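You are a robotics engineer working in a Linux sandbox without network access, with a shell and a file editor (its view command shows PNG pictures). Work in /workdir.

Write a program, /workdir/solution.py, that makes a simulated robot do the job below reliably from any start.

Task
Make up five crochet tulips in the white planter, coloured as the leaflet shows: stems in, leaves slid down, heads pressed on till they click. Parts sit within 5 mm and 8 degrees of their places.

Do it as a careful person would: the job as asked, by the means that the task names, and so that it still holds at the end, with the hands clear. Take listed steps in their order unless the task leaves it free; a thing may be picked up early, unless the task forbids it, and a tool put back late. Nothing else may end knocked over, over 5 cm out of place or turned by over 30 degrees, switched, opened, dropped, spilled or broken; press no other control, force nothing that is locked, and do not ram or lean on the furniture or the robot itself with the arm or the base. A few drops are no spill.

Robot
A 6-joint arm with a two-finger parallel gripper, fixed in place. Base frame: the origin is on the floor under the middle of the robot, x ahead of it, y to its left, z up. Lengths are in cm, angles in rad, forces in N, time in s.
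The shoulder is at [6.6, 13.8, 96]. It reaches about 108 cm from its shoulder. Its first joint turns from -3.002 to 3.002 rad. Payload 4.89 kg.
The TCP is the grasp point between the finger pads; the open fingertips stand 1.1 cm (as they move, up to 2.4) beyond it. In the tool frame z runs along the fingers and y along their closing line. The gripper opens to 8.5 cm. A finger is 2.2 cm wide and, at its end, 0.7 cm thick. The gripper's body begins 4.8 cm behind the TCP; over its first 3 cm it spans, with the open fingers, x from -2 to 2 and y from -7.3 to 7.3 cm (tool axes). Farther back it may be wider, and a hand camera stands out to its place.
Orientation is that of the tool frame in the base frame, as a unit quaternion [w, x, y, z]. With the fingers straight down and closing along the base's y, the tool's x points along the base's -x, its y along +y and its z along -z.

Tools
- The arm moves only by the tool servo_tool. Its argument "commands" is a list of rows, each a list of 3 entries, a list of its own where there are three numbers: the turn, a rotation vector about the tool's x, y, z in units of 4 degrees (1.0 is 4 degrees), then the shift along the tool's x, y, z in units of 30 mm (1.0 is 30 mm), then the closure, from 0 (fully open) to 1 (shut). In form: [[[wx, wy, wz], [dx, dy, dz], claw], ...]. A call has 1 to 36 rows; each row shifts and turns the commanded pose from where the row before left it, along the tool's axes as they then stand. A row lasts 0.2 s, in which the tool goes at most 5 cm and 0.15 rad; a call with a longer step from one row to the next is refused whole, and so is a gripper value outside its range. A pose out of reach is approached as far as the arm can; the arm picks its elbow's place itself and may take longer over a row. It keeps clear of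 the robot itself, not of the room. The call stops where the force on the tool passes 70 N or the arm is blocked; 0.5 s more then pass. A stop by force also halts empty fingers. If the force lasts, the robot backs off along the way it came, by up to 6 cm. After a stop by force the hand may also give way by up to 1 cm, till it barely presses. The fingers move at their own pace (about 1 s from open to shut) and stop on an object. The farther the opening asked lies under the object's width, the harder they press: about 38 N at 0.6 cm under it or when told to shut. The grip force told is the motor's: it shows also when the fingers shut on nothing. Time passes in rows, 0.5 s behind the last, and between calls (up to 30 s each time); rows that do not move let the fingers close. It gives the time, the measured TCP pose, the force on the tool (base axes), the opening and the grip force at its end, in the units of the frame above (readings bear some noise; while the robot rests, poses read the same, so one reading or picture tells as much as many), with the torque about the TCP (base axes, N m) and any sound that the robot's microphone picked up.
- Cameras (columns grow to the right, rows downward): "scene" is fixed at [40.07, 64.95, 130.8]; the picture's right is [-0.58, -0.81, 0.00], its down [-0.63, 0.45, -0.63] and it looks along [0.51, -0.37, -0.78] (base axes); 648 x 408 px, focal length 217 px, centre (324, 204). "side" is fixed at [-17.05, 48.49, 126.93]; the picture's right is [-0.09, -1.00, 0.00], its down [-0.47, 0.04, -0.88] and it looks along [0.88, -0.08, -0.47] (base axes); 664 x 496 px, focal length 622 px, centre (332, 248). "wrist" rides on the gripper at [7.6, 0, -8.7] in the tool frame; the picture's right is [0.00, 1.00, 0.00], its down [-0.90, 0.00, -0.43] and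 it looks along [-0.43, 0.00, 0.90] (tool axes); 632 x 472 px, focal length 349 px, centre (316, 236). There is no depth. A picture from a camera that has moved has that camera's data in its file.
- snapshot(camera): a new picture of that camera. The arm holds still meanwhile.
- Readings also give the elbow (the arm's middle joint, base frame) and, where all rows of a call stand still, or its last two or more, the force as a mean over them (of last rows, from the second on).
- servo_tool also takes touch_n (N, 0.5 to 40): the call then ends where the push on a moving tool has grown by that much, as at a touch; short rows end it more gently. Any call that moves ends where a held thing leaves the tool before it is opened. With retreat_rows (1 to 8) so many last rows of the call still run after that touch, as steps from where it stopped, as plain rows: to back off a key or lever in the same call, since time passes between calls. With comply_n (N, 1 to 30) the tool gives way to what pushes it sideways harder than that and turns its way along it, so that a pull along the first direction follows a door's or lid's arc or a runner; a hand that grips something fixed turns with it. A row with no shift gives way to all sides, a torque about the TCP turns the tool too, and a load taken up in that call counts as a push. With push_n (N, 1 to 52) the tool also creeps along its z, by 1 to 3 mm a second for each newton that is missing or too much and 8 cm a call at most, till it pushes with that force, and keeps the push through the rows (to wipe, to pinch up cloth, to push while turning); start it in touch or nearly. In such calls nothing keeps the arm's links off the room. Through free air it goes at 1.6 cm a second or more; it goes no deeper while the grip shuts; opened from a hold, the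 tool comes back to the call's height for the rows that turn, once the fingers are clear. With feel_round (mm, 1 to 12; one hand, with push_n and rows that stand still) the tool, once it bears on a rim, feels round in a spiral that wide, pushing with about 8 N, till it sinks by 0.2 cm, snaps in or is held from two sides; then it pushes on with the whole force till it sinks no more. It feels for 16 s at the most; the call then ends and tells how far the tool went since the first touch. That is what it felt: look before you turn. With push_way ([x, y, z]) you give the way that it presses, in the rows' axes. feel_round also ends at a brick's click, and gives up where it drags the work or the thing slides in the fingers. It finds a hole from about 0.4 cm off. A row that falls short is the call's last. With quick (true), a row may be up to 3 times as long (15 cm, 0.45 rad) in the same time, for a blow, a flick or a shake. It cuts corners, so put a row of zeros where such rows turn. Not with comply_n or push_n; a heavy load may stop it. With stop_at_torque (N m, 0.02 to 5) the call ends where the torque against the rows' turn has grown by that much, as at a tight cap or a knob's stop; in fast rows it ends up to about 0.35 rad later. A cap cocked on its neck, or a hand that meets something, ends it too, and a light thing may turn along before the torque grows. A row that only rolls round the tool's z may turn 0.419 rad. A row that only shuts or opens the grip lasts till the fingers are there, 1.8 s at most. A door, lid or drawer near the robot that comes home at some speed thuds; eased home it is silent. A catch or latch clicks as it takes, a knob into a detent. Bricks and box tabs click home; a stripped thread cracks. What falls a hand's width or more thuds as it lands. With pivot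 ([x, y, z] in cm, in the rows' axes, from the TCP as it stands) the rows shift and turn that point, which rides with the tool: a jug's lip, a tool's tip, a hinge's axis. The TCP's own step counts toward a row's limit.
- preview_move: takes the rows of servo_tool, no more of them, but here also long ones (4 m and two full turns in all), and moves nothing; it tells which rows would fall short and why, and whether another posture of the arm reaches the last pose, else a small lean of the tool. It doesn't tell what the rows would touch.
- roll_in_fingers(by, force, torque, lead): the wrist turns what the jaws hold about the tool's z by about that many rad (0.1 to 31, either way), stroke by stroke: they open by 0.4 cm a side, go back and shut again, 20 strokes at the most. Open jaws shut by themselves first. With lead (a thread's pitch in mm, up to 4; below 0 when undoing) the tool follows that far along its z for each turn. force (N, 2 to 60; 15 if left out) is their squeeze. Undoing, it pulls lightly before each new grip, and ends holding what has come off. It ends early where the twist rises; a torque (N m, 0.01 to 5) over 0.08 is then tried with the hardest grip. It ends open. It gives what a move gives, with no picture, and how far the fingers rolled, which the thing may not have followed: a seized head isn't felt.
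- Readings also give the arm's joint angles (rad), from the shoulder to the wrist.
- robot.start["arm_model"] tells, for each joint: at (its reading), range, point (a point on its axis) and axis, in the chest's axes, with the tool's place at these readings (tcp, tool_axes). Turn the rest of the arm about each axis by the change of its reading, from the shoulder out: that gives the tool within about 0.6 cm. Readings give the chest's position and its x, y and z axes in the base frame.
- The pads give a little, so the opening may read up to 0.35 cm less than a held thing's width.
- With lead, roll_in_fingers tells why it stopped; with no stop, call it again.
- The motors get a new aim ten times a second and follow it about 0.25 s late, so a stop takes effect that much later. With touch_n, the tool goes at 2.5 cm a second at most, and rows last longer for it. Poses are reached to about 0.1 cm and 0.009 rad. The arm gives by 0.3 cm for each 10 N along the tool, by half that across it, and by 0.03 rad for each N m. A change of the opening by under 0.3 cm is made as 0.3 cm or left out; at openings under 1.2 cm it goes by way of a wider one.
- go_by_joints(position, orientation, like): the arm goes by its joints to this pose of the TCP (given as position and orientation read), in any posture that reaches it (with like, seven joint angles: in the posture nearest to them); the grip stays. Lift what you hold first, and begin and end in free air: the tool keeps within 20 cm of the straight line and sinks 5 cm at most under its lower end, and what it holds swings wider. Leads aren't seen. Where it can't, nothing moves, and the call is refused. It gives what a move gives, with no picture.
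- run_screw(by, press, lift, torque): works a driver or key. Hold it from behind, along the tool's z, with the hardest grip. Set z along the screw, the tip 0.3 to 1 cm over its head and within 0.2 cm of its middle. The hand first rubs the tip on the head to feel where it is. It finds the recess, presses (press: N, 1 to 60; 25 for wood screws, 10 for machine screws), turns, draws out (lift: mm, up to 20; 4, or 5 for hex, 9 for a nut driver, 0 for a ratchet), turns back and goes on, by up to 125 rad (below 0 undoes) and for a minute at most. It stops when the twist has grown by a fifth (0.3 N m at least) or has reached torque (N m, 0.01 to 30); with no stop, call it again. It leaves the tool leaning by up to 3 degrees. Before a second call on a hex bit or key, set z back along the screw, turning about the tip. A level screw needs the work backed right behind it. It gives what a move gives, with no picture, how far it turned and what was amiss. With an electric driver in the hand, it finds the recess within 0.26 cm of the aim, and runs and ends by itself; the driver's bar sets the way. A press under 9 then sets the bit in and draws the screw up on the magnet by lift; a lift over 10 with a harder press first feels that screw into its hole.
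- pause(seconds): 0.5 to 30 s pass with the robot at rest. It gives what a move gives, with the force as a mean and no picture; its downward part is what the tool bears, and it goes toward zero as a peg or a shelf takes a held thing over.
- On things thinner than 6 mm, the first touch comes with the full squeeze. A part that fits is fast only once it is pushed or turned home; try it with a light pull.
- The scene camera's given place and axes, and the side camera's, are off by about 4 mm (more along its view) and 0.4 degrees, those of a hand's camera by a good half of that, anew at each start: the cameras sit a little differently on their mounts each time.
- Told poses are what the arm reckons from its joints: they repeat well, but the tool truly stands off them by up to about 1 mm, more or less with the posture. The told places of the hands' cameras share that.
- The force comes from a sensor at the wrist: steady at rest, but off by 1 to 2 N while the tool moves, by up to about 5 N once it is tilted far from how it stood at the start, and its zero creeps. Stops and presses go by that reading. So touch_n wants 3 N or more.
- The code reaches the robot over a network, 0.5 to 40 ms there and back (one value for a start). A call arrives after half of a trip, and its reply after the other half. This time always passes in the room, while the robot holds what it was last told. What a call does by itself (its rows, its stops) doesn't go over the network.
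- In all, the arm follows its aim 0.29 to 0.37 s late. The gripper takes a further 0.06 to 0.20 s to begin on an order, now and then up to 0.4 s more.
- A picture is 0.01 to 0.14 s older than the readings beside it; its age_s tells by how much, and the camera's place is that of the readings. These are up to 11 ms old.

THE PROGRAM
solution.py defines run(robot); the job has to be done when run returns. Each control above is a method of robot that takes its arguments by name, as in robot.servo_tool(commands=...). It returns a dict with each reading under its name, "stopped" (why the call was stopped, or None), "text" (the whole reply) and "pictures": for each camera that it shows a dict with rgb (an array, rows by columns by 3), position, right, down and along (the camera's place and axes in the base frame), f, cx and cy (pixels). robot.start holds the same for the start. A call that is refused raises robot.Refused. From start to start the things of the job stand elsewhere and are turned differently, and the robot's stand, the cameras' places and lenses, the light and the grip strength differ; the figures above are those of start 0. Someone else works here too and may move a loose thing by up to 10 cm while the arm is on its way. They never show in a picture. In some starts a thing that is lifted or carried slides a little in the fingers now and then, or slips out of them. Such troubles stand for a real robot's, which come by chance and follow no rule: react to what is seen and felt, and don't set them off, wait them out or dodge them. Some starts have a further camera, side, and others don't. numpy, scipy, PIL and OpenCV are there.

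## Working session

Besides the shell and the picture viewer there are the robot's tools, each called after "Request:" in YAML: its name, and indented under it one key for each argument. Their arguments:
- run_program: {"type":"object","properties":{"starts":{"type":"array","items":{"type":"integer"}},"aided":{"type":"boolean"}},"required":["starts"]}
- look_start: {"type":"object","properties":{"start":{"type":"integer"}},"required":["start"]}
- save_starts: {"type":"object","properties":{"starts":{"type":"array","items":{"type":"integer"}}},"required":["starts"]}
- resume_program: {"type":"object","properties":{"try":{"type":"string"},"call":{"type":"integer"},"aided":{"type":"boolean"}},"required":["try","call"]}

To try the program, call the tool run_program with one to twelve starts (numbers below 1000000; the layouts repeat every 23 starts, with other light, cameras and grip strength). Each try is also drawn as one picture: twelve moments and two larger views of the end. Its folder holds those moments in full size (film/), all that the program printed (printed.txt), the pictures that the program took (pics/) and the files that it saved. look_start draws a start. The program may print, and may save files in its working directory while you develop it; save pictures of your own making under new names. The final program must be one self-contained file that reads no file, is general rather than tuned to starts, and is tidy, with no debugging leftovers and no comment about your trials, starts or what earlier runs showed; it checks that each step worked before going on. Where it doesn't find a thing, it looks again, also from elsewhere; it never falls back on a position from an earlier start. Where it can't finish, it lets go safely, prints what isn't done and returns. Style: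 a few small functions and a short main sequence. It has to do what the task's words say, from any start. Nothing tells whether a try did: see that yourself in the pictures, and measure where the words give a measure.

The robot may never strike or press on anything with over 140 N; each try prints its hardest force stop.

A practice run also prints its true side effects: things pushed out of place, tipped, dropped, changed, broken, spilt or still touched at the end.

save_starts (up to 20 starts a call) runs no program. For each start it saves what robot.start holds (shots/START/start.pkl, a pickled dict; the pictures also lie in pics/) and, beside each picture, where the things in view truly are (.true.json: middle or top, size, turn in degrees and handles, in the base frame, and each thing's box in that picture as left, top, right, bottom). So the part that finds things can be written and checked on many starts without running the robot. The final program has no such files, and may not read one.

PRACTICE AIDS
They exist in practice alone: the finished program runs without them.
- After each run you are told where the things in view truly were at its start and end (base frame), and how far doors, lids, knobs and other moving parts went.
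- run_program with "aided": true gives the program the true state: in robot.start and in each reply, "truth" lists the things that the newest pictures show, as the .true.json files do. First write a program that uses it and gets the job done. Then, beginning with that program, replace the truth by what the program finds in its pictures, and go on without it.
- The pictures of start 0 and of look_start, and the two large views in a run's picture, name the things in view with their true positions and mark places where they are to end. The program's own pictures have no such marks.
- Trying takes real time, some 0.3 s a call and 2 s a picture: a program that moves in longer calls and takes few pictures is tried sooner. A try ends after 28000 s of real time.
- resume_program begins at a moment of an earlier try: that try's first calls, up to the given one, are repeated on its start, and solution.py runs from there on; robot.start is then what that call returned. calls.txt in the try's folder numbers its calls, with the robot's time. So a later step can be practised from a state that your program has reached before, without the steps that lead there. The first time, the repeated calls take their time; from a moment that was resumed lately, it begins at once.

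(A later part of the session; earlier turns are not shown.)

Request:
run_program:
  starts: [2,3]

```text
start 2: the program ran to its end; ended at 2817 s after 1135 calls; force stops 0; side effects: none; picture: runs/014_start2/film.png
truly, at the start (base frame, cm): white planter middle [49.5, -70.5, 76.7], turned -90.0 degrees; tulip stem middle [48.6, -46.2, 81.5], turned 178.0 degrees; leaf pair middle [34.6, -97.8, 78.1], turned 72.0 degrees; tulip stem middle [48.5, -51.4, 81.5], turned 178.0 degrees; leaf pair middle [57.5, -67.7, 78.1], turned 71.0 degrees; tulip stem middle [53.8, -46.3, 81.5], turned 178.0 degrees; leaf pair middle [37.4, -84.8, 79.5], turned 3.0 degrees; tulip stem middle [53.7, -51.5, 81.5], turned 178.0 degrees; leaf pair middle [41.8, -75.5, 78.1], turned 107.0 degrees; tulip stem middle [59.0, -49.1, 81.5], turned 178.0 degrees; leaf pair middle [51.7, -88.0, 78.1], turned -1.0 degrees; pink tulip head middle [31.1, -48.0, 75.8], turned 138.0 degrees; yellow tulip head middle [38.3, -61.9, 77.2], turned 11.0 degrees; red tulip head middle [34.7, -37.4, 75.8], turned -153.0 degrees; yellow tulip head middle [31.8, -56.6, 75.9], turned 178.0 degrees; pink tulip head middle [43.3, -39.8, 75.8], turned -21.0 degrees
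truly, at the end (base frame, cm): white planter middle [49.5, -70.5, 76.7], turned -90.0 degrees; tulip stem middle [49.6, -75.6, 82.7], turned 75.0 degrees; leaf pair middle [49.5, -60.1, 83.3], turned 2.0 degrees; tulip stem middle [49.5, -60.1, 82.7], turned 57.0 degrees; leaf pair middle [49.5, -75.7, 83.3], turned 179.0 degrees; tulip stem middle [49.5, -65.4, 82.7], turned 101.0 degrees; leaf pair middle [49.5, -80.8, 83.3], turned 3.0 degrees; tulip stem middle [49.5, -80.9, 82.7], turned 111.0 degrees; leaf pair middle [49.5, -65.3, 83.3], turned 1.0 degrees; tulip stem middle [49.6, -70.5, 82.7], turned -43.0 degrees; leaf pair middle [49.6, -70.5, 83.3], turned -1.0 degrees; pink tulip head middle [31.1, -48.0, 75.8], turned 138.0 degrees; yellow tulip head middle [49.6, -75.6, 91.1], turned 83.0 degrees; red tulip head middle [49.6, -70.5, 91.1], turned 142.0 degrees; yellow tulip head middle [49.5, -65.4, 91.1], turned 94.0 degrees; pink tulip head middle [43.3, -39.8, 75.8], turned -21.0 degrees
0.0, 2.224, 1.662, 0.829, 0.454]
elbow: [8.69, 6.59, 137.89]
out of reach, approached as far as the arm can: row 7 (row 7: the arm would meet the robot's body; short by 1.5 cm and 0.017 
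Looking again: the arm was held up on its way
STUDY pic 305 12 things; weakest [0.71 0.71 0.75]
STUDY pic 315 12 things; weakest [0.68 0.68 0.7 ]
STUDY pic 315 12 things; weakest [0.7  0.71 0.71]
short 6.081973200810047 [-1.92 -0.38  2.35  1.58  0.88  0.41] clock: 2510.7
position: [26.11, -37.13, 99.3]
orientation: [0.087, 0.865, 0.305, 0.39]
wrist_force: [-0.9, 0.5, -3.1]
moment: [0.03, -0.41, -0.06]
finger_gap: 8.53
grasp_force: 0.1
joint angles: [-1.855, -0.164, 0.0, 2.22, 1.658, 0.831, 0.454]
elbow: [8.61, 6.49, 137.91]
out of reach, approached as far as the arm can: row 7 (row 7: the arm would meet the robot's body; short by 1.5 cm and 0.017 rad
Looking again: the arm was held up on its way
STUDY pic 328 12 things; weakest [0.7  0.72 0.75]
STUDY pic 338 12 things; weakest [0.66 0.67 0.69]
STUDY pic 338 12 things; weakest [0.7  0.71 0.72]
short 5.982242145266461 [-1.92 -0.38  2.35  1.58  0.88  0.41] clock: 2663.3
position: [26.11, -37.04, 99.32]
orientation: [0.088, 0.865, 0.306, 0.388]
wrist_force: [-0.9, 0.8, -3.1]
moment: [-0.02, -0.39, -0.1]
finger_gap: 8.53
grasp_force: 0.1
joint angles: [-1.854, -0.169, 0.0, 2.222, 1.658, 0.834, 0.454]
elbow: [8.71, 6.71, 137.9]
out of reach, approached as far as the arm can: row 7 (row 7: the arm would meet the robot's body; short by 1.4 cm and 0.017 r
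Looking again: the arm was held up on its way
STUDY pic 351 12 things; weakest [0.7  0.71 0.74]
STUDY pic 361 12 things; weakest [0.66 0.7  0.71]
STUDY pic 361 12 things; weakest [0.7  0.71 0.71]
short 5.987633849774446 [-1.92 -0.38  2.35  1.58  0.88  0.41] clock: 2816.6
position: [26.15, -37.03, 99.37]
orientation: [0.088, 0.865, 0.305, 0.388]
wrist_force: [-1.1, 1.1, -3.5]
moment: [-0.03, -0.45, -0.15]
finger_gap: 8.53
grasp_force: 0.1
joint angles: [-1.854, -0.169, 0.0, 2.222, 1.658, 0.833, 0.457]
elbow: [8.68, 6.71, 137.9]
out of reach, approached as far as the arm can: row 7 (row 7: the arm would meet the robot's body; short by 1.4 cm and 0.017 
Looking again: the arm was held up on its way
Not done: the stem of tulip 1.
Not done: the stem of tulip 2.
Not done: the stem of tulip 3.
Not done: the stem of tulip 4.
Not done: the stem of tulip 5.
Not done: the leaf of tulip 3.
Not done: the leaf of tulip 4.
Not done: the head of tulip 1.
Not done: the head of tulip 5.
END 2816.6

start 3: the program ran to its end; ended at 3031 s after 1217 calls; force stops 0; side effects: pressed on blue table with the arm or base; picture: runs/014_start3/film.png
truly, at the start (base frame, cm): white planter middle [58.9, -62.8, 76.7], turned -90.0 degrees; tulip stem middle [57.6, -35.6, 81.5], turned 174.0 degrees; leaf pair middle [44.9, -62.7, 79.5], turned 13.0 degrees; tulip stem middle [57.0, -40.8, 81.5], turned 174.0 degrees; leaf pair middle [45.5, -72.5, 79.5], turned -143.0 degrees; tulip stem middle [62.8, -36.2, 81.5], turned 174.0 degrees; leaf pair middle [58.9, -82.8, 78.1], turned 98.0 degrees; tulip stem middle [62.2, -41.4, 81.5], turned 174.0 degrees; leaf pair middle [46.7, -80.6, 79.5], turned 76.0 degrees; tulip stem middle [67.6, -39.3, 81.5], turned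 174.0 degrees; leaf pair middle [50.8, -86.7, 78.1], turned -164.0 degrees; pink tulip head middle [47.2, -36.5, 77.1], turned -90.0 degrees; yellow tulip head middle [47.2, -27.8, 75.8], turned 59.0 degrees; red tulip head middle [52.7, -27.9, 75.8], turned 94.0 degrees; yellow tulip head middle [67.8, -57.3, 75.8], turned 125.0 degrees; pink tulip head middle [42.4, -49.6, 75.8], turned 135.0 degrees
truly, at the end (base frame, cm): white planter middle [58.8, -62.8, 76.7], turned -90.0 degrees; tulip stem middle [58.9, -52.4, 82.7], turned -41.0 degrees; leaf pair middle [58.8, -73.2, 83.3], turned -5.0 degrees; tulip stem middle [58.8, -62.9, 82.7], turned -21.0 degrees; leaf pair middle [58.8, -67.9, 83.3], turned 180.0 degrees; tulip stem middle [58.8, -73.3, 82.7], turned -179.0 degrees; leaf pair middle [58.9, -52.5, 83.3], turned -178.0 degrees; tulip stem middle [58.7, -67.8, 82.7], turned -159.0 degrees; leaf pair middle [58.8, -62.9, 83.3], turned -180.0 degrees; tulip stem middle [58.8, -57.7, 82.7], turned -44.0 degrees; leaf pair middle [58.8, -57.6, 83.3], turned 179.0 degrees; pink tulip head middle [58.8, -73.3, 91.1], turned 72.0 degrees; yellow tulip head middle [58.6, -67.6, 91.1], turned 80.0 degrees; red tulip head middle [58.8, -62.9, 91.1], turned 154.0 degrees; yellow tulip head middle [58.8, -57.7, 91.1], turned 156.0 degrees; pink tulip head middle [58.9, -52.5, 91.1], turned 82.0 degrees
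missing
STUDY pic 233 13 things; weakest [0.57 0.65 0.66]
STUDY pic 243 12 things; weakest [0.6  0.62 0.63]
STUDY pic 243 12 things; weakest [0.64 0.66 0.67]
STUDY pic 253 13 things; weakest [0.59 0.61 0.65]
STUDY pic 253 13 things; weakest [0.56 0.64 0.66]
Looking again: a stem is missing
STUDY pic 263 13 things; weakest [0.57 0.65 0.66]
STUDY pic 273 12 things; weakest [0.62 0.62 0.65]
STUDY pic 273 12 things; weakest [0.64 0.65 0.66]
STUDY pic 283 13 things; weakest [0.58 0.61 0.64]
STUDY pic 283 13 things; weakest [0.56 0.64 0.65]
Looking again: a stem is missing
STUDY pic 293 13 things; weakest [0.58 0.67 0.67]
STUDY pic 303 12 things; weakest [0.61 0.62 0.63]
STUDY pic 303 12 things; weakest [0.65 0.65 0.65]
STUDY pic 313 13 things; weakest [0.59 0.62 0.63]
STUDY pic 313 13 things; weakest [0.56 0.64 0.65]
Looking again: a stem is missing
STUDY pic 323 13 things; weakest [0.57 0.65 0.66]
STUDY pic 333 12 things; weakest [0.61 0.62 0.62]
STUDY pic 333 12 things; weakest [0.64 0.64 0.65]
STUDY pic 343 13 things; weakest [0.58 0.62 0.64]
STUDY pic 343 13 things; weakest [0.56 0.64 0.64]
Looking again: a stem is missing
STUDY pic 353 13 things; weakest [0.57 0.66 0.67]
STUDY pic 363 12 things; weakest [0.61 0.62 0.63]
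STUDY pic 363 12 things; weakest [0.63 0.64 0.66]
STUDY pic 373 13 things; weakest [0.58 0.6  0.64]
STUDY pic 373 13 things; weakest [0.56 0.64 0.64]
Looking again: a stem is missing
STUDY pic 383 13 things; weakest [0.57 0.65 0.68]
STUDY pic 393 12 things; weakest [0.62 0.63 0.64]
STUDY pic 393 12 things; weakest [0.64 0.65 0.65]
STUDY pic 403 13 things; weakest [0.58 0.61 0.64]
STUDY pic 403 13 things; weakest [0.55 0.65 0.65]
Looking again: a stem is missing
STUDY pic 413 13 things; weakest [0.56 0.64 0.65]
STUDY pic 423 12 things; weakest [0.62 0.63 0.63]
STUDY pic 423 12 things; weakest [0.64 0.65 0.66]
STUDY pic 433 13 things; weakest [0.59 0.61 0.63]
STUDY pic 433 13 things; weakest [0.56 0.65 0.65]
Looking again: a stem is missing
STUDY pic 443 13 things; weakest [0.57 0.66 0.67]
STUDY pic 453 12 things; weakest [0.62 0.63 0.65]
STUDY pic 453 12 things; weakest [0.64 0.65 0.66]
STUDY pic 463 13 things; weakest [0.58 0.61 0.63]
STUDY pic 463 13 things; weakest [0.56 0.64 0.66]
Looking again: a stem is missing
Not done: the stem of tulip 1.
Not done: the stem of tulip 2.
Not done: the stem of tulip 3.
Not done: the stem of tulip 4.
Not done: the stem of tulip 5.
Not done: the leaf of tulip 4.
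Not done: the head of tulip 4.
END 3030.8
```

```bash
cd /workdir && head -c 9000 runs/014_start3/printed.txt
```

```text
STUDY pic 11 19 things; weakest [0.71 0.77 0.77]
PLACE stem 4 grip 2 [0.24 0.24 0.06] t 47.1
 look stem [ 62.71 -36.22  82.43] [ 0.07 -0.01 -0.  ] [ 0.78 46.  ]
 grasp 0.79 43.8 [ 0.02 -0.12 -0.01] [0.1, 1.5, 0.4]
 load [-0.07 -0.01  0.06] [-0.01 -0.47 -0.05] [  0.88 102.  ]
 mouth [ 0.01 -0.04  0.02] [ 0.9 27. ] [0.02 0.02 0.05]
 peck [ 0. -0.] [ 0.09  0.   -0.87] [2.5, 0.5, 1.1] 
stopped stopped in row 7: the force on the tool changed by as much as was asked; the commanded pose now lies on the ro [0.4, 1.0, 0.8]
 home [-0.11  0.01  0.07] [0.4, 1.0, 0.8] 
 left [-0.02 -0.04 -0.01] [-0.17 -0.01 -5.87] [ 0.89 42.  ]
PLACE stem 3 grip 0 [0.23 0.24 0.  ] t 93.2
 look stem [ 62.22 -41.36  82.24] [0.06 0.01 0.  ] [ 0.82 31.  ]
 grasp 0.79 43.8 [ 0.01 -0.04 -0.05] [0.0, -0.1, 0.5]
 load [ 0.04 -0.01 -0.16] [ 0.05 -0.58  0.09] [ 0.9 88. ]
 mouth [-0.03 -0.    0.01] [ 0.9 26. ] [0.02 0.02 0.05]
 peck [0. 0.] [-0.02  0.06 -0.78] [-0.1, 0.8, 1.0] 
stopped stopped in row 8: the force on the tool changed by as much as was asked; the commanded pose now lies on the ro [0.2, 0.1, 0.6]
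 home [0.02 0.03 0.09] [0.2, 0.1, 0.6] 
 left [-0.05  0.02 -0.01] [ 0.1  -0.2   1.05] [ 0.74 28.  ]
PLACE stem 2 grip 0 [0.23 0.23 0.  ] t 127.9
 look stem [ 57.03 -40.81  82.41] [-0.05 -0.06 -0.  ] [ 0.82 31.  ]
 grasp 0.79 44.0 [-0.   -0.03  0.07] [-0.3, -0.4, 0.1]
 load [-0.02 -0.02 -0.06] [ 0.05 -0.52  0.05] [ 0.89 88.  ]
 mouth [-0.02  0.    0.03] [ 0.9 26. ] [0.02 0.02 0.05]
stopped stopped in row 12: the force on the tool changed by as much as was asked; the commanded pose now lies on the r [0.1, -0.5, 0.7]
 peck [0. 0.] [ 0.01 -0.08 -0.04] [0.1, -0.5, 0.7] 
 peck [0.12 0.21] [ 0.12  0.19 -0.92] [-0.6, -1.2, 0.5] 
stopped stopped in row 8: the force on the tool changed by as much as was asked; the commanded pose now lies on the ro [0.0, -0.4, 0.7]
 home [-0.04  0.    0.06] [0.0, -0.4, 0.7] 
 left [0.07 0.06 0.  ] [ -0.13  -0.01 -11.34] [ 0.74 28.  ]
PLACE stem 1 grip 0 [0.23 0.23 0.  ] t 176.0
 look stem [ 67.66 -39.34  82.4 ] [-0.02 -0.06 -0.  ] [ 0.82 31.  ]
 grasp 0.76 43.7 [-0.05 -0.03 -0.02] [-0.7, -0.1, 0.2]
 load [ 0.02 -0.01 -0.05] [ 0.03 -0.88  0.08] [ 0.93 89.  ]
 mouth [ 0.01 -0.01  0.02] [ 0.9 26. ] [0.02 0.02 0.05]
stopped stopped in row 11: the force on the tool changed by as much as was asked; the commanded pose now lies on the r [0.0, -0.1, 0.3]
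 peck [0. 0.] [ 0.02 -0.09 -0.01] [0.0, -0.1, 0.3] 
 peck [0.12 0.21] [ 0.09  0.21 -0.82] [-1.9, -0.9, 1.1] 
stopped stopped in row 8: the force on the tool changed by as much as was asked; the commanded pose now lies on the ro [0.1, -0.6, 0.6]
 home [0.05 0.07 0.08] [0.1, -0.6, 0.6] 
 left [-0.01 -0.03 -0.02] [ 0.5  -0.33 -4.05] [ 0.77 27.  ]
PLACE stem 0 grip 0 [0.23 0.23 0.  ] t 222.8
 look stem [ 57.58 -35.64  82.4 ] [ 0.   -0.07 -0.  ] [ 0.74 31.  ]
 grasp 0.79 43.3 [0.02 0.05 0.06] [-0.2, -0.5, 0.0]
 load [ 0.   -0.01 -0.12] [ 0.03 -0.45  0.05] [ 0.95 88.  ]
 mouth [0.06 0.   0.02] [ 0.9 26. ] [0.02 0.02 0.05]
 peck [0. 0.] [ 0.02  0.05 -0.93] [0.1, -0.4, 0.4] 
stopped stopped in row 8: the force on the tool changed by as much as was asked; the commanded pose now lies on the ro [-0.1, -0.2, 0.4]
 home [ 0.   -0.01  0.09] [-0.1, -0.2, 0.4] 
 left [ 0.03 -0.01 -0.  ] [-0.03 -0.34 -9.52] [ 0.77 28.  ]
PLACE leaf 4 grip 1 [0.29 1.01 0.  ] t 264.7
 look leaf [ 44.85 -62.72  76.71] [ 0.07 -0.02 -0.01] [ 0.86 67.  ]
 grasp 0.07 35.5 [ 0.01 -0.05  0.01] [0.0, 1.3, 0.8]
 load [-0.  0.  0.] [-0.93  0.1  -0.17] [  0.93 179.  ]
 mouth [-0.13  0.05  0.04] [ 0.76 47.  ] [0.02 0.02 0.05]
 peck [ 0. -0.] [-0.03 -0.   -1.93] [0.4, 1.1, 0.2] 
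 home [-0.04  0.03 -0.25] [0.4, 1.2, 0.7] 
 left [-0.07 -0.06 -0.05] [-0.18 -0.27 -4.29] [ 0.75 50.  ]
PLACE leaf 3 grip 7 [0.31 0.85 0.08] t 303.5
 look leaf [ 45.49 -72.55  76.75] [-0.02 -0.08 -0.01] [ 0.85 88.  ]
 grasp 0.07 35.5 [-0.05 -0.01  0.01] [0.1, 0.7, 0.6]
 load [ 0.07 -0.04 -0.02] [ 1.48 -1.94  1.46] [  0.84 220.  ]
 mouth [-0.12 -0.03  0.03] [ 0.68 54.  ] [0.02 0.03 0.05]
stopped stopped in row 22: the force on the tool changed by as much as was asked; the commanded pose now lies on the r [-0.2, -0.7, 1.7]
 peck [-0. -0.] [ 0.03 -0.04 -1.27] [-0.2, -0.7, 1.7] 
stopped stopped in row 23: the force on the tool changed by as much as was asked; the commanded pose now lies on the r [-0.4, -0.6, 1.1]
 peck [-0.08 -0.23] [-0.21 -0.21 -1.28] [-0.4, -0.6, 1.1] 
stopped stopped in row 11: the force on the tool changed by as much as was asked; the commanded pose now lies on the r [-0.4, -0.5, 1.1]
 peck [0.08 0.23] [ 0.08  0.28 -0.07] [-0.4, -0.5, 1.1] 
stopped stopped in row 21: the force on the tool changed by as much as was asked; the commanded pose now lies on the r [-0.4, -0.6, 1.4]
 peck [ 0.16 -0.18] [ 0.16 -0.25 -1.27] [-0.4, -0.6, 1.4] 
 peck [-0.16  0.18] [-0.11  0.08 -1.95] [-0.6, -0.5, 0.0] 
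 home [ 0.04 -0.04 -0.14] [-0.1, -2.5, 2.2] 
 left [-0.1   0.05 -0.05] [ 0.59 -0.24 -1.96] [ 0.82 87.  ]
PLACE leaf 2 grip 5 [0.31 0.74 0.08] t 362.9
 look leaf [ 46.71 -80.68  76.79] [ 0.01  0.03 -0.02] [ 0.84 55.  ]
 grasp 0.2 37.8 [ 0.02 -0.02 -0.  ] [0.1, 1.6, 0.2]
 load [-0.1   0.08  0.14] [ 1.64 -0.01 -1.46] [  0.87 141.  ]
 mouth [ 0.02  0.03 -0.01] [ 0.7 37. ] [0.02 0.02 0.05]
 peck [ 0. -0.] [ 0.08 -0.1  -2.01] [0.4, 0.8, 0.9] 
 home [-0.09 -0.05 -0.2 ] [0.6, 0.7, 0.5] 
 left [ 0.05 -0.1  -0.06] [ 0.25 -0.82  1.37] [ 0.89 54.  ]
PLACE leaf 1 grip 9 [0.31 0.92 0.08] t 406.6
 look leaf [ 50.78 -86.7   75.31] [ 0.06 -0.05 -0.  ] [ 0.81 86.  ]
 grasp 0.2 36.8 [-0.01 -0.02 -0.09] [0.4, 1.8, 0.6]
 load [0.   0.06 0.11] [-3.03 -1.61 -4.19] [  0.85 224.  ]
 mouth [ 0.   -0.05  0.04] [ 0.77 61.  ] [0.02 0.03 0.04]
 peck [ 0. -0.] [-0.1  -0.04 -1.99] [0.3, 1.2, 0.4] 
 home [-0.03 -0.01 -0.21] [-1.0, 1.6, 3.1] 
 left [-0.16 -0.05 -0.04] [ 0.03 -0.52  1.48] [ 0.86 87.  ]
PLACE leaf 0 grip 13 [0.94 1.03 0.16] t 445.8
 look leaf [ 58.94 -82.86  75.39] [ 0.02  0.01 -0.01] [ 0.86 62.  ]
 grasp 0.2 36.7 [-0.01  0.08  0.  ] [0.7, 2.7, 0.2]
 load [-0.05  0.07  0.09] [ 0.58 -1.65  0.09] [ 0.94 86.  ]
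 mouth [0.01 0.   0.02] [ 0.69 23.  ] [0.02 0.02 0.05]
 peck [0. 0.] [-0.08 -0.17 -1.84] [0.2, -0.5, 0.3] 
 home [ 0.    0.06 -0.2 ] [0.6, -0.6, 0.4] 
 left [-0.05 -0.13 -0.08] [ 0.32 -0.17  3.  ] [ 0.73 57.  ]
PLACE head 2 grip 7 [0.63 0.47 0.09] t 488.9
 look head [ 52.72 -27.85  75.69] [-0.04 -0.04  0.01] [ 0.93 58.  ]
 grasp 3.46 43.6 [-0.04 -0.   -0.06] [0.0, -2.2, 0.5]
 load [ 0.14 -0.01 -0.15] [0.04 0.24 0.64] [  0.88 129.  ]
 mouth [-0.08 -0.03  0.1 ] [  0.65 151.  ] [0.02 0.02 0.01]
 peck [ 0. -0.] [ 0.04  0.01 -0.67] [1.5, 4.1, 1.1] 
stopped stopped in row 9: the force on the tool changed by as much as was asked; the commanded pose now lies on the ro [1.5, 4.1, 0.5]
 press 6 [-0.03  0.05  0.01] [1.5, 4.1, 0.5] snap
 left [ 0.04 -0.1   0.16] [-0.36  0.52  5.57] [ 0.89 59.  ]
PLACE head 3 grip 11 [0.56 0.56 0.13] t 524.4
 look head [ 47.25 -27.76  75.81] [ 0.    0.03 -0.03] [ 0.83 56.  ]
 grasp 3.56 43.8 [-0.   -0.05 -0.02] [0.4, 0.1, 1.0]
 load [-0.    0.03  0.08] [ 0.37  1.57 -0.1 ] [  0.95 122.  ]
 mouth [-0.22  0.23  0.05] [ 0.73 59.  ] [0.01 0.03 0.03]
 peck [-0. -0.] [ 0.   -0.02 -0.63] [0.6, 1.2, 0.4] 
stopped stopped in row 9: the force on the tool changed by as much as was asked; the commanded pose now lies on the ro [-0.2, 1.2, 2.7]
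 press 6 [0.01 0.06 0.18] [-0.2, 1.2, 2.7] 
stopped stopped in row 8: the force on the tool changed by as much as was asked; the commanded pose now lies on the ro [-0.3, 1.2, 2.3]
 press 12 [-0.06  0.11  0.05] [-0.3, 1.2, 2.3] snap
 left [-0.25 -0.02  0.05] [-0.09 -0.21  2.78] [ 0.37 56.  ]
PLACE head 1 grip 5 [0.41 0.86 0.15] t 563.2
 look head [ 67.81 -57.18  75.74] [ 0.02 -0.11  0.01] [ 0.95 59.  ]
 grasp 3.43 44.2 [-0.02  0.02 -0.04] [-0.1, -0.2, 0.8]
 load [ 0.11 -0.04 -0.17] [-0.09  0.21  1.11] [  0.88 133.  ]
 mouth [-0.14  0.01  0.12] [  0.69 168.  ] [0.01 0.01 0.01]
 peck [ 0. -0.] [-0.12  0.04 -0.61] [1.7, 4.6, 0.8] 
stopped stopped in row 9: the force on the tool changed by as much as was asked; the commanded pose now lies on the ro [2.4, 4.8, 1.9]
 press 6 [ 0.06  0.03 -0.03] [2.4, 4.8, 1.9] snap
 left [-0.11  0.03  0.15] [-0.62  0.3  -5.66] [ 0.85 59.  ]
PLACE head 4 grip 13 [0.81 0.27 0.19] t 599.9
 look head [ 47.24 -36.49  77.09] [0.03 0.03 0.03] [ 0.8 53. ]
 grasp 3.53 43.5 [ 0.03  0.02 -0.08] [1.0, 2.4, 1.3]
 load [-0.   0.   0.1] [-0.02  1.88 -0.07] [  0.93 119.  ]
 mouth [-0.11 -0.03  0.07] [ 0.75 77.  ] [0.01 0.02 0.03]
 peck [ 0. -0.] [ 0.07 -0.02 -0.75] [0.1, 0.9, 0.2] 
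stopped stopped in row 8: the force on the tool changed by as much as was asked; the commanded pose now lies on the ro [0.3, 1.8, 2.7]
 press 6 [-0.03  0.03  0.19] [0.3, 1.8, 2.7] 
 press 12 [-0.02 -0.02  0.04] [0.0, 1.9, 13.5] snap
 left [-0.12 -0.15  0.11] [ 0.21 -0.15  5.39] [ 0.48 55.  ]
PLACE head 0 grip 5 [0.64 0.82 0.15] t 641.6
 look head [ 42.38 -49.67  75.76] [ 0.02  0.03 -0.  ] [ 0.92 59.  ]
 grasp 3.53 43.3 [-0.03 -0.08 -0.05] [0.2, 1.0, 0
```

View /workdir/runs/014_start3/film.png

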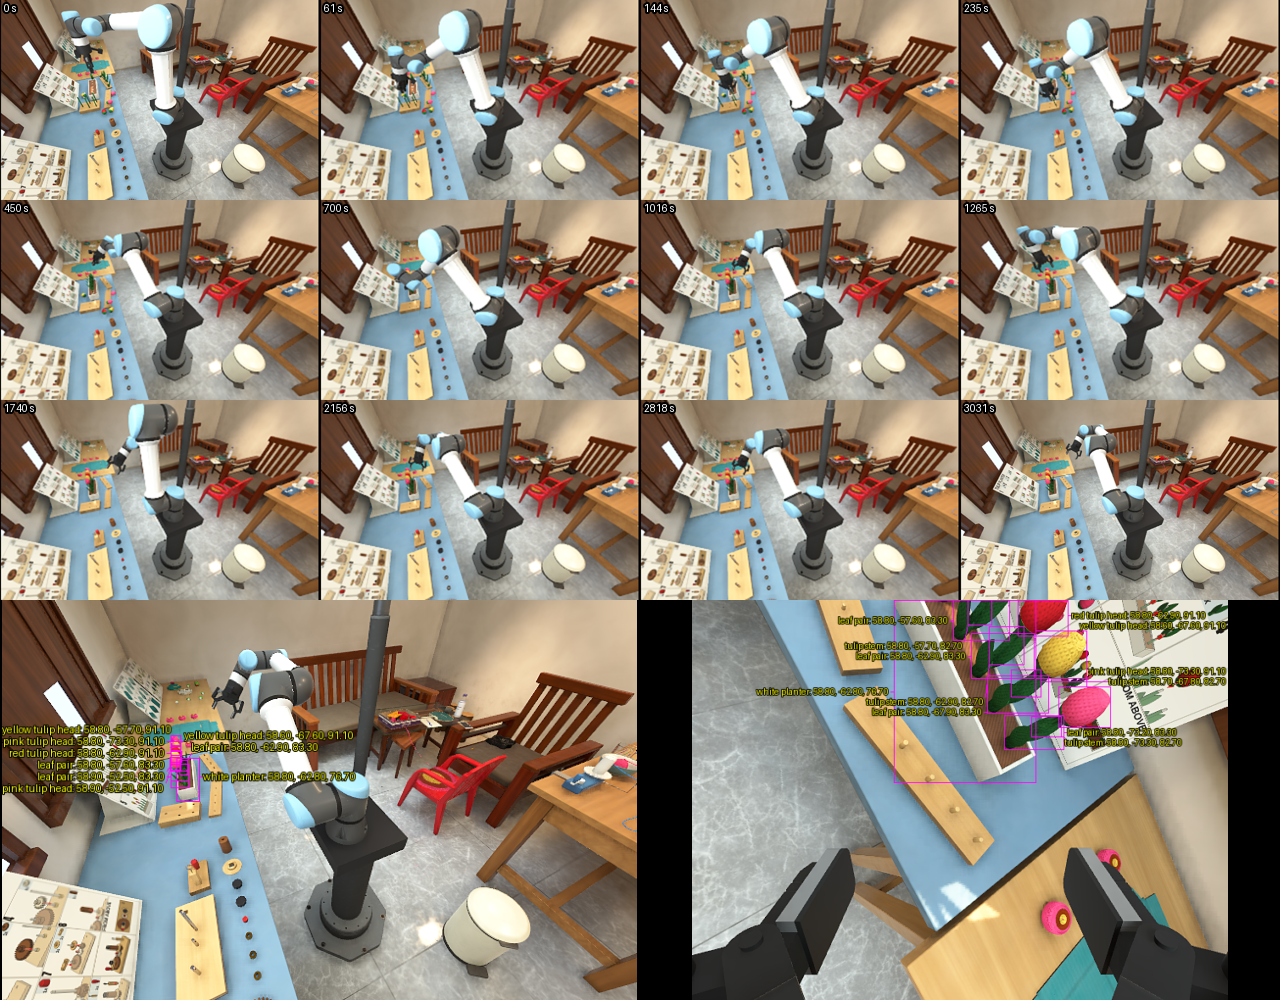

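```bash
cd /workdir && tail -c +8900 runs/014_start3/printed.txt | head -40 | cut -c1-250; ls runs/014_start3; head -c 1500 runs/014_start3/calls.txt; grep -n -i "press\|stopped\|table" runs/014_start3/calls.txt | head -20 | cut -c1-200
```

```text
38 -49.67  75.76] [ 0.02  0.03 -0.  ] [ 0.92 59.  ]
 grasp 3.53 43.3 [-0.03 -0.08 -0.05] [0.2, 1.0, 0.7]
 load [ 0.05 -0.02  0.09] [-0.03  1.26  0.35] [  0.87 131.  ]
 mouth [-0.14 -0.31  0.13] [  0.7 170. ] [0.01 0.02 0.01]
 peck [ 0. -0.] [-0.    0.03 -0.76] [1.5, 3.6, 1.0] 
stopped stopped in row 8: the arm was blocked (forearm on something outside); the commanded pose is now the measured o [1.1, 3.2, 0.7]
 press 6 [ 0.04 -0.    0.49] [1.1, 3.2, 0.7] 
stopped stopped in row 10: the arm was blocked (forearm on something outside); the commanded pose is now the measured  [1.2, 3.0, 0.9]
 press 12 [ 0.12 -0.06  0.53] [1.2, 3.0, 0.9] 
stopped stopped in row 11: the arm was blocked (forearm on something outside); the commanded pose is now the measured  [1.2, 3.8, 0.8]
 press 20 [ 0.27 -0.06  0.79] [1.2, 3.8, 0.8] 
stopped stopped in row 10: the arm was blocked (forearm on something outside); the commanded pose is now the measured  [1.8, 3.1, 0.4]
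 press 30 [ 0.35 -0.09  0.87] [1.8, 3.1, 0.4] 
stopped stopped in row 11: the arm was blocked (forearm on something outside); the commanded pose is now the measured  [1.6, 3.6, 0.3]
 press 40 [ 0.44 -0.09  1.03] [1.6, 3.6, 0.3] 
stopped stopped in row 3: the arm was blocked (forearm on something outside); the commanded pose is now the measured o [0.9, 2.9, 0.5]
 left [ 0.05 -0.28  0.2 ] [2.   0.05 5.12] [ 0.66 79.  ]
MEND head 0 10 0.3211997904549976
 look head [ 58.93 -52.71  91.14] [ 0.15 -0.31  0.02] [ 0.75 58.  ]
 grasp 3.53 43.6 [-0.    0.02  0.  ] [0.3, 2.0, 0.4]
stopped stopped in row 8: the force on the tool changed by as much as was asked; the commanded pose now lies on the ro [-0.1, 0.4, 4.0]
 press 6 [ 0.09 -0.35  0.1 ] [-0.1, 0.4, 4.0] snap
 left [ 0.07 -0.23  0.11] [0.63 0.87 4.68] [ 0.82 59.  ]
STUDY pic 83 13 things; weakest [0.56 0.66 0.66]
STUDY pic 93 12 things; weakest [0.63 0.63 0.66]
STUDY pic 93 12 things; weakest [0.64 0.65 0.65]
STUDY pic 103 13 things; weakest [0.59 0.61 0.64]
STUDY pic 103 13 things; weakest [0.55 0.63 0.64]
Looking again: a stem is missing
STUDY pic 113 13 things; weakest [0.57 0.66 0.66]
STUDY pic 123 12 things; weakest [0.61 0.63 0.63]
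STUDY pic 123 12 things; weakest [0.63 0.66 0.67]
STUDY pic 133 13 things; weakest [0.59 0.61 0.62]
STUDY pic 133 13 things; weakest [0.56 0.64 0.66]
Looking again: a stem is missing
STUDY pic 143 13 things; weakest [0.58 0.66 0.67]
STUDY pic 153 12 things; weakest [0.62 0.62 0.64]
STUDY pic 153 12 things; weakest [0.64 0.64 0.65]
STUDY pic 163 13 things; weakest [0.58 0.62 0.64]
STUDY pic 163 13 things; weakest [0.56 0.64 0.66]
calls.txt
film
film.png
log.pkl
pics
printed.txt
solution.py
1 2.2 s servo_tool
2 2.2 s snapshot
3 7.0 s servo_tool
4 7.0 s snapshot
5 14.3 s servo_tool
6 14.3 s snapshot
7 22.1 s servo_tool
8 22.1 s snapshot
9 24.8 s servo_tool
10 24.9 s snapshot
11 27.6 s servo_tool
12 27.6 s snapshot
13 33.4 s servo_tool
14 33.4 s snapshot
15 36.1 s servo_tool
16 36.2 s snapshot
17 38.5 s servo_tool
18 38.5 s snapshot
19 41.1 s servo_tool
20 41.1 s snapshot
21 47.1 s servo_tool
22 47.1 s snapshot
23 61.0 s servo_tool
24 61.0 s snapshot
25 62.4 s servo_tool
26 65.3 s servo_tool
27 66.8 s servo_tool
28 68.5 s servo_tool
29 71.2 s servo_tool
30 75.3 s servo_tool
31 75.4 s snapshot
32 77.2 s servo_tool
33 78.5 s servo_tool
34 78.5 s snapshot
35 79.9 s servo_tool
36 80.8 s servo_tool
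37 84.7 s servo_tool
38 86.4 s servo_tool
39 88.7 s servo_tool
40 89.8 s servo_tool
41 91.7 s servo_tool
42 93.2 s servo_tool
43 93.2 s snapshot
44 97.5 s servo_tool
45 97.6 s snapshot
46 98.9 s servo_tool
47 101.8 s servo_tool
48 103.3 s servo_tool
49 105.0 s servo_tool
50 106.8 s servo_tool
51 110.2 s servo_tool
52 110.3 s snapshot
53 112.1 s servo_tool
54 113.4 s servo_tool
55 113.4 s snapshot
56 114.8 s servo_tool
57 115.7 s servo_tool
58 119.4 s servo_tool
59 121.1 s servo_tool
60 123.4 s servo_tool
61 124.7 s servo_tool
62 126.4 s servo_tool
63 127.9 s servo_tool
64 127.9 s snapshot
65 136.6 s servo_tool
66 136.6 s snapshot
67 137.9 s servo_tool
68 140.8 s servo_tool
69 142.3 s servo_tool
70 144.0 s servo_tool
71 152.1 s servo_tool
72 153.8 s servo_tool
73 153.8 s snap
```

```bash
cd /workdir && grep -v "^stopped" runs/014_start2/printed.txt | head -135 | cut -c1-150
```

```text
STUDY pic 11 19 things; weakest [0.71 0.72 0.76]
SHIFT leaf [ 51.71 -88.02  75.27] to [ 52.11 -38.92  80.04] 1.48 16
 look leaf [ 51.71 -88.02  75.27] [ 0.05 -0.07  0.  ] [ 0.69 75.  ]
 grasp 0.07 27.0 [-0.07  0.01  0.07] [-1.4, 1.5, -1.5]
 load [ 0.17  0.05 -0.01] [-1.02 -4.36  0.51] [  0.96 115.  ]
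 down [ 0.02 -0.01 -0.  ]
 left [-0.01 -0.05 -0.03] [ 0.27 -0.54  0.69] [  0.87 106.  ]
PLACE stem 4 grip 2 [0.24 0.24 0.06] t 87.4
 look stem [ 53.75 -51.56  81.75] [0.32 0.15 0.02] [ 0.72 43.  ]
 grasp 0.79 35.0 [-0.02 -0.02 -0.01] [0.2, 0.5, 0.3]
 load [-0.13  0.01 -0.32] [-0.02  0.58 -0.1 ] [ 0.88 99.  ]
 mouth [-0.   -0.01  0.03] [ 0.9 26. ] [0.02 0.02 0.05]
 peck [ 0. -0.] [-0.01  0.03 -0.32] [0.2, 0.8, 0.5] 
 peck [ 0.16 -0.18] [ 0.27 -0.19 -0.82] [-0.4, 0.4, 0.2] 
 home [ 0.02 -0.02 -0.24] [-0.3, 0.6, 2.1] 
 left [ 0.09 -0.14  0.06] [0.83 0.24 1.02] [ 0.89 44.  ]
PLACE stem 3 grip 0 [0.23 0.29 0.  ] t 130.7
 look stem [ 48.67 -46.24  82.39] [-0.    0.04 -0.  ] [ 0.82 30.  ]
 grasp 0.79 35.0 [ 0.04 -0.05  0.05] [0.2, 0.0, 1.0]
 load [-0.05 -0.   -0.05] [-0.05 -0.7   0.03] [ 0.93 86.  ]
 mouth [ 0.01 -0.01  0.02] [ 0.89 24.  ] [0.02 0.02 0.05]
 peck [ 0. -0.] [ 0.01  0.14 -0.03] [0.7, -0.5, 1.6] 
 peck [ 0.07 -0.23] [-0.01 -0.35 -0.03] [0.7, 0.2, 1.2] 
 peck [-0.07  0.23] [-0.07  0.24 -0.04] [0.3, -0.5, 1.6] 
 peck [ 0.23 -0.05] [ 0.1  -0.07 -0.9 ] [-0.2, -0.3, 0.9] 
 home [-0.    0.01  0.09] [0.3, -0.1, 1.7] 
 left [0.06 0.   0.  ] [-0.14  0.53 -1.65] [ 0.83 26.  ]
PLACE stem 2 grip 0 [0.23 0.23 0.  ] t 182.9
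 look stem [ 58.96 -49.13  82.33] [ 0.05  0.02 -0.  ] [ 0.64 30.  ]
 grasp 0.79 34.8 [-0.03 -0.03  0.03] [0.5, 0.2, 0.8]
 load [-0.08 -0.    0.04] [-0.04 -0.44  0.14] [ 0.92 86.  ]
 mouth [ 0.01 -0.02  0.02] [ 0.89 25.  ] [0.02 0.02 0.05]
 peck [-0.  0.] [-0.05  0.01 -0.39] [-0.5, 0.0, 0.6] 
 peck [-0.19  0.14] [-0.13  0.1  -0.9 ] [0.4, -0.4, 0.6] 
 home [ 0.01  0.02 -0.05] [-0.4, 0.6, 4.6] 
 left [-0.01  0.01 -0.02] [0.1  0.51 1.92] [ 0.7 27. ]
PLACE stem 1 grip 0 [0.23 0.23 0.  ] t 232.1
Looking again: a stem is not where it was
STUDY pic 37 19 things; weakest [0.72 0.73 0.78]
PLACE stem 1 grip 0 [0.23 0.23 0.  ] t 278.7
 look stem [ 53.82 -46.38  82.42] [ 0.04 -0.01 -0.  ] [ 0.85 30.  ]
 grasp 0.76 34.7 [ 0.01 -0.   -0.05] [0.3, -0.5, 1.2]
 load [-0.12  0.    0.17] [-0.01 -0.44  0.15] [ 0.93 83.  ]
 mouth [-0.01 -0.01  0.  ] [ 0.89 25.  ] [0.02 0.02 0.05]
 peck [-0.  0.] [-0.01  0.06 -0.96] [-0.3, -0.4, 0.6] 
 home [ 0.04 -0.07  0.  ] [0.0, 0.6, 4.2] 
 left [ 0.01 -0.07 -0.02] [ 0.25  0.53 -5.56] [ 0.7 27. ]
PLACE stem 0 grip 0 [0.23 0.23 0.  ] t 317.9
 look stem [ 48.5  -51.44  82.4 ] [ 0.01  0.01 -0.  ] [ 0.64 30.  ]
 grasp 0.79 34.5 [ 0.02  0.03 -0.08] [0.4, -0.3, 0.9]
 load [-0.14  0.01  0.2 ] [ 0.09 -0.42  0.09] [ 0.93 88.  ]
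 mouth [ 0.01 -0.02  0.02] [ 0.89 25.  ] [0.02 0.02 0.05]
 peck [-0.  0.] [-0.06  0.06 -0.38] [0.1, -0.1, 0.5] 
 peck [-0.19  0.14] [-0.18  0.16 -0.89] [0.2, -0.4, 0.6] 
 home [ 0.    0.   -0.03] [0.2, 0.1, 3.6] 
 left [-0.02  0.03 -0.01] [-0.09  0.34 -1.83] [ 0.73 27.  ]
PLACE leaf 4 grip 1 [0.29 1.02 0.  ] t 362.9
 look leaf [ 37.39 -84.79  76.76] [ 0.05  0.01 -0.02] [ 0.84 64.  ]
 grasp 0.07 27.0 [0.03 0.07 0.04] [-0.4, 1.0, -0.5]
 load [-0.03  0.   -0.03] [-1.1   0.   -0.25] [  0.97 172.  ]
 mouth [ 0.06 -0.02  0.02] [ 0.76 46.  ] [0.02 0.02 0.05]
 peck [ 0. -0.] [-0.02 -0.   -1.91] [-0.5, 0.9, -0.5] 
 home [ 0.01 -0.04 -0.2 ] [-0.3, 0.9, -0.5] 
 left [ 0.06  0.03 -0.04] [ 0.01 -0.37  3.5 ] [ 0.81 51.  ]
PLACE leaf 3 grip 1 [0.29 1.01 0.  ] t 399.5
 look leaf [ 57.48 -67.72  75.32] [-0.04 -0.04 -0.01] [ 0.91 65.  ]
 grasp 0.22 28.0 [ 0.07 -0.03  0.01] [-0.5, 0.3, 0.2]
 load [-0.08  0.15 -0.05] [-2.56 -0.84 -3.63] [  0.94 170.  ]
 mouth [0.03 0.05 0.03] [ 0.67 46.  ] [0.02 0.02 0.05]
 peck [ 0. -0.] [-0.1   0.13 -1.28] [-0.4, 0.8, 1.0] 
 peck [ 0.13 -0.2 ] [ 0.12 -0.3  -1.28] [-0.1, 0.9, 0.3] 
 peck [-0.13  0.2 ] [-0.19  0.27 -1.25] [0.0, 0.8, -0.1] 
 peck [0.24 0.01] [ 0.3  -0.01 -1.28] [-0.3, 0.9, 0.2] 
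 peck [-0.24 -0.01] [-0.23 -0.02 -0.06] [-0.2, 0.9, 0.0] 
 peck [0.11 0.21] [ 0.2   0.12 -1.28] [-0.3, 0.9, 0.0] 
 peck [-0.11 -0.21] [-0.08 -0.2  -1.28] [-0.1, 0.9, 0.4] 
 load [-0.01  0.01 -0.02] [-0.44  0.08 -0.57] [  0.94 172.  ]
 mouth [0.02 0.02 0.04] [ 0.78 43.  ] [0.02 0.02 0.05]
 peck [ 0. -0.] [ 0.04  0.07 -1.25] [-0.1, 0.6, 0.2] 
 peck [ 0.21 -0.12] [ 0.25 -0.13 -1.26] [-0.3, 0.8, 0.1] 
 peck [-0.21  0.12] [-0.19  0.19 -0.04] [-0.2, 1.2, 0.3] 
 peck [0.21 0.12] [ 0.2  -0.04 -1.27] [0.1, 0.7, -0.1] 
 peck [-0.21 -0.12] [-0.07 -0.23 -1.28] [-0.2, 1.0, 0.0] 
 peck [0.   0.24] [ 0.02  0.22 -1.26] [0.0, 0.6, -0.1] 
 peck [-0.   -0.24] [ 0.13 -0.42 -1.26] [-0.6, 0.8, -0.2] 
 peck [ 0.42 -0.24] [ 0.39 -0.28 -0.07] [-0.2, 0.9, 0.0] 
 peck [-0.42  0.24] [-0.36  0.3  -0.04] [-0.3, 0.7, -0.2] 
 peck [ 0.48 -0.  ] [ 0.49 -0.14 -0.06] [-0.2, 1.1, 0.2] 
 peck [-0.48  0.  ] [-0.52  0.   -0.06] [-0.2, 0.7, 0.3] 
 peck [0.42 0.24] [ 0.42  0.31 -0.05] [-0.1, 0.7, 0.1] 
 peck [-0.42 -0.24] [-0.42 -0.28 -0.07] [-0.1, 1.1, 0.2] 
 peck [0.24 0.42] [ 0.26  0.41 -0.05] [-0.3, 0.5, 0.2] 
 peck [-0.24 -0.42] [-0.21 -0.45 -0.06] [-0.3, 0.7, 0.1] 
 peck [0.   0.48] [ 0.06  0.5  -0.06] [-0.1, 0.9, 0.4] 
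 peck [-0.   -0.48] [-0.02 -0.52 -0.07] [-0.1, 0.8, 0.2] 
 peck [-0.24  0.42] [-0.27  0.4  -0.04] [-0.2, 0.7, 0.4] 
 peck [ 0.24 -0.42] [ 0.2  -0.5  -0.06] [-0.1, 0.6, 0.5] 
 load [ 0.01 -0.   -0.02] [-0.07  0.07 -0.1 ] [  0.94 172.  ]
 mouth [0.05 0.01 0.01] [ 0.76 43.  ] [0.02 0.02 0.05]
 peck [ 0. -0.] [ 0.1  -0.02 -1.8 ] [0.1, 0.6, -0.2] 
 home [-0.08 -0.03 -0.25] [-0.1, 1.1, -0.6] 
 left [ 0.03 -0.05 -0.05] [-0.4   0.14 -7.75] [ 0.81 50.  ]
MEND leaf 3 15 1.0562639905418854
 look leaf [ 49.53 -75.75  80.56] [ 0.01  0.02 -0.01] [ 0.53 96.  ]
 grasp 0.07 26.7 [ 0.    0.04 -0.11] [-0.9, 0.4, 0.8]
 home [-0.01 -0.07 -0.01] [-0.7, 0.0, 2.6] 
 left [-0.02 -0.04  0.03] [-0.97  0.59 -2.26] [  0.57 104.  ]
PLACE leaf 2 grip 1 [0.29 1.01 0.  ] t 624.7
 look leaf [ 53.33 -36.57  75.31] [ 0.05  0.05 -0.02] [ 0.82 65.  ]
 grasp 0.07 26.4 [-0.01 -0.1  -0.06] [0.4, -0.5, 0.0]
 load [-0.02  0.01  0.05] [-0.98 -0.11 -0.49] [  0.85 176.  ]
 mouth [ 0.03 -0.01  0.03] [ 0.74 47.  ] [0.02 0.02 0.05]
 peck [ 0. -0.] [-0.04  0.   -1.85] [-0.2, 0.9, -0.4] 
 home [-0.08 -0.01 -0.27] [-0.4, 1.1, -1.1] 
 left [ 0.11 -0.04 -0.03] [-0.   -0.1  -0.54] [ 0.79 49.  ]
PLACE leaf 1 grip 5 [0.31 0.89 0.08] t 666.1
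 look leaf [ 41.8  -75.56  75.37] [ 0.01 -0.01 -0.01] [ 0.89 53.  ]
 grasp 0.22 28.1 [ 0.05 -0.05 -0.  ] [-1.4, 1.0, -1.3]
 load [-0.07  0.08  0.16] [ 1.96  0.2  -1.17] [  0.9 134. ]
 mouth [-0.01 -0.06  0.03] [ 0.65 37.  ] [0.02 0.02 0.05]
 peck [-0.  0.] [-0.09  0.1  -1.88] [0.1, -0.8, 0.3] 
 home [ 0.05  0.04 -0.23] [0.1, -0.4, 0.5] 
 left [-0.08  0.02 -0.04] [-0.18  0.54  0.49] [ 0.8 52. ]
PLACE leaf 0 grip 5 [0.31 0.88 0.08] t 716.8
 look leaf [ 34.58 -97.83  75.38] [ 0.03  0.04 -0.01] [ 0.86 53.  ]
 grasp 0.22 28.5 [-0.02  0.06  0.09] [-1.0, 1.5, -0.8]
 load [-0.07  0.08  0.08] [ 1.85  0.26 -1.14] [  0.86 128.  ]
 mouth [0.   0.   0.01] [ 0.67 36.  ] [0.02 0.02 0.05]
 peck [-0.  0.] [ 0.04  0.11 -1.44] [0.0, -0.5, 1.6] 
 peck [-0.23  0.06] [-0.23  0.13 -1.37] [-0.1, -0.8, 0.9] 
 peck [ 0.23 -0.06] [ 0.28 -0.06 -1.41] [-0.1, -0.3, 0.6] 
 peck [-0.17 -0.17] [-0.15 -0.12 -0.2 ] [0.0, -0.4, 0.9] 
 peck [0.17 0.17] [ 0.21  0.21 -1.41] [-0.2, -0.7, 0.6] 
 peck [ 0.06 -0.23] [ 0.16 -0.17 -1.42] [0.0, -0.6, 0.3] 
 peck [-0.06  0.23] [-0.05  0.38 -1.4 ] [-0.3, -0.9, 1.1] 
```

```bash
cd /workdir && grep -v "^stopped" runs/014_start2/printed.txt | tail -n +136 | grep -v "^ peck\|^position\|^orient\|^wrist\|^moment\|^finger\|^grasp_\|^elbow" | head -60 | cut -c1-200
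```

```text
 load [-0.02  0.04  0.01] [ 0.31  0.33 -0.13] [  0.87 128.  ]
 mouth [-0.08  0.13  0.01] [ 0.61 38.  ] [0.02 0.02 0.05]
 home [ 0.04 -0.13  3.5 ] [0.1, -0.9, -0.2] 
 left [ 0.02 -0.02 -0.05] [-0.07  0.45  6.27] [ 0.83 44.  ]
MEND leaf 0 7 0.8974413670463128
 look leaf [ 49.52 -60.12  80.55] [ 0.04 -0.02 -0.01] [ 0.83 78.  ]
 grasp 0.22 28.3 [ 0.04 -0.05  0.03] [-0.3, 0.2, 0.2]
 home [ 0.08 -0.05 -0.18] [-0.1, 0.2, 3.1] 
 left [-0.03 -0.09 -0.  ] [ 0.29  0.44 -0.39] [ 0.84 85.  ]
PLACE head 2 grip 9 [0.41 0.38 0.07] t 858.5
 look head [ 34.61 -37.44  75.75] [-0.02 -0.01 -0.02] [ 0.93 57.  ]
 grasp 3.56 34.9 [-0.04  0.04 -0.01] [0.2, -0.8, 0.7]
 load [0.04 0.03 0.  ] [0.12 0.65 0.3 ] [  0.94 129.  ]
 mouth [ 0.1  -0.    0.08] [  0.58 118.  ] [0.03 0.02 0.02]
 press 6 [-0.12 -0.04 -0.01] [-3.0, 2.1, -3.1] snap
 left [0.18 0.   0.13] [-0.37  0.97 -4.28] [ 0.9 57. ]
PLACE head 3 grip 23 [0.36 0.47 0.33] t 895.2
 look head [ 38.34 -61.95  77.25] [-0.01  0.   -0.03] [ 0.79 39.  ]
 grasp 3.56 34.7 [-0.01 -0.02  0.02] [-1.4, 1.6, -1.4]
 load [0.08 0.11 0.07] [-0.29  0.97 -0.09] [ 0.75 99.  ]
 mouth [-0.   -0.01  0.03] [ 0.43 32.  ] [0.02 0.02 0.05]
 press 6 [-0.02 -0.    0.06] [-1.4, -0.3, 0.1] snap
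 left [ 0.07 -0.    0.03] [ 0.18  0.09 -8.41] [ 0.74 39.  ]
PLACE head 1 grip 7 [0.35 0.46 0.09] t 933.7
 look head [ 31.86 -56.58  75.97] [-0.01 -0.04 -0.02] [ 0.95 56.  ]
 grasp 3.53 34.9 [-0.03  0.    0.02] [-1.4, 1.7, -1.4]
 load [ 0.02  0.02 -0.08] [ 0.78 -0.87  0.13] [  0.98 127.  ]
 mouth [ 0.03 -0.03  0.12] [  0.41 144.  ] [0.01 0.03 0.01]
 press 6 [-0.04  0.06  0.1 ] [-2.5, 1.6, -1.7] 
 press 12 [-0.07  0.04 -0.04] [-3.0, 2.3, -1.3] snap
 left [0.12 0.03 0.12] [ 0.26  0.9  10.1 ] [ 0.66 58.  ]
PLACE head 4 grip 13 [0.84 0.27 0.19] t 984.1
 look head [ 43.34 -39.89  75.83] [-0.02  0.03 -0.01] [ 0.89 52.  ]
 grasp 0.0 25.6 [-0.03  0.01 -5.49] [-2.2, 2.7, -4.7]
Looking again: the fingers missed the head
STUDY pic 98 13 things; weakest [0.57 0.7  0.71]
STUDY pic 108 12 things; weakest [0.68 0.7  0.7 ]
STUDY pic 108 12 things; weakest [0.7  0.72 0.73]
short 6.105205475984235 [-1.92 -0.38  2.35  1.58  0.88  0.41] clock: 1151.3
joint angles: [-1.855, -0.164, 0.0, 2.222, 1.662, 0.829, 0.45]
out of reach, approached as far as the arm can: row 7 (row 7: the arm would meet the robot's body; short by 1.5 cm and 0.017 r
Looking again: the arm was held up on its way
STUDY pic 121 12 things; weakest [0.71 0.72 0.75]
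STUDY pic 131 12 things; weakest [0.66 0.69 0.71]
STUDY pic 131 12 things; weakest [0.69 0.71 0.72]
short 6.094796240580867 [-1.92 -0.38  2.35  1.58  0.88  0.41] clock: 1303.8
joint angles: [-1.854, -0.166, 0.0, 2.218, 1.656, 0.831, 0.456]
out of reach, approached as far as the arm can: row 7 (row 7: the arm would meet the robot's body; short by 1.5 cm and 0.017 ra
Looking again: the arm was held up on its way
STUDY pic 144 12 things; weakest [0.68 0.72 0.73]
STUDY pic 154 12 things; weakest [0.66 0.68 0.69]
STUDY pic 154 12 things; weakest [0.69 0.72 0.73]
short 5.993070808811431 [-1.92 -0.38  2.35  1.58  0.88  0.41] clock: 1454.4
joint angles: [-1.855, -0.168, 0.0, 2.22, 1.656, 0.836, 0.449]
out of reach, approached as far as the arm can: row 7 (row 7: the arm would meet the robot's body; short by 1.4 cm and 0.017 rad
Looking again: the arm was held up on its way
STUDY pic 167 12 things; weakest [0.69 0.71 0.71]
STUDY pic 177 12 things; weakest [0.68 0.69 0.69]
STUDY pic 177 12 things; weakest [0.7  0.71 0.72]
short 6.010191720406778 [-1.92 -0.38  2.35  1.58  0.88  0.41] clock: 1602.9
```

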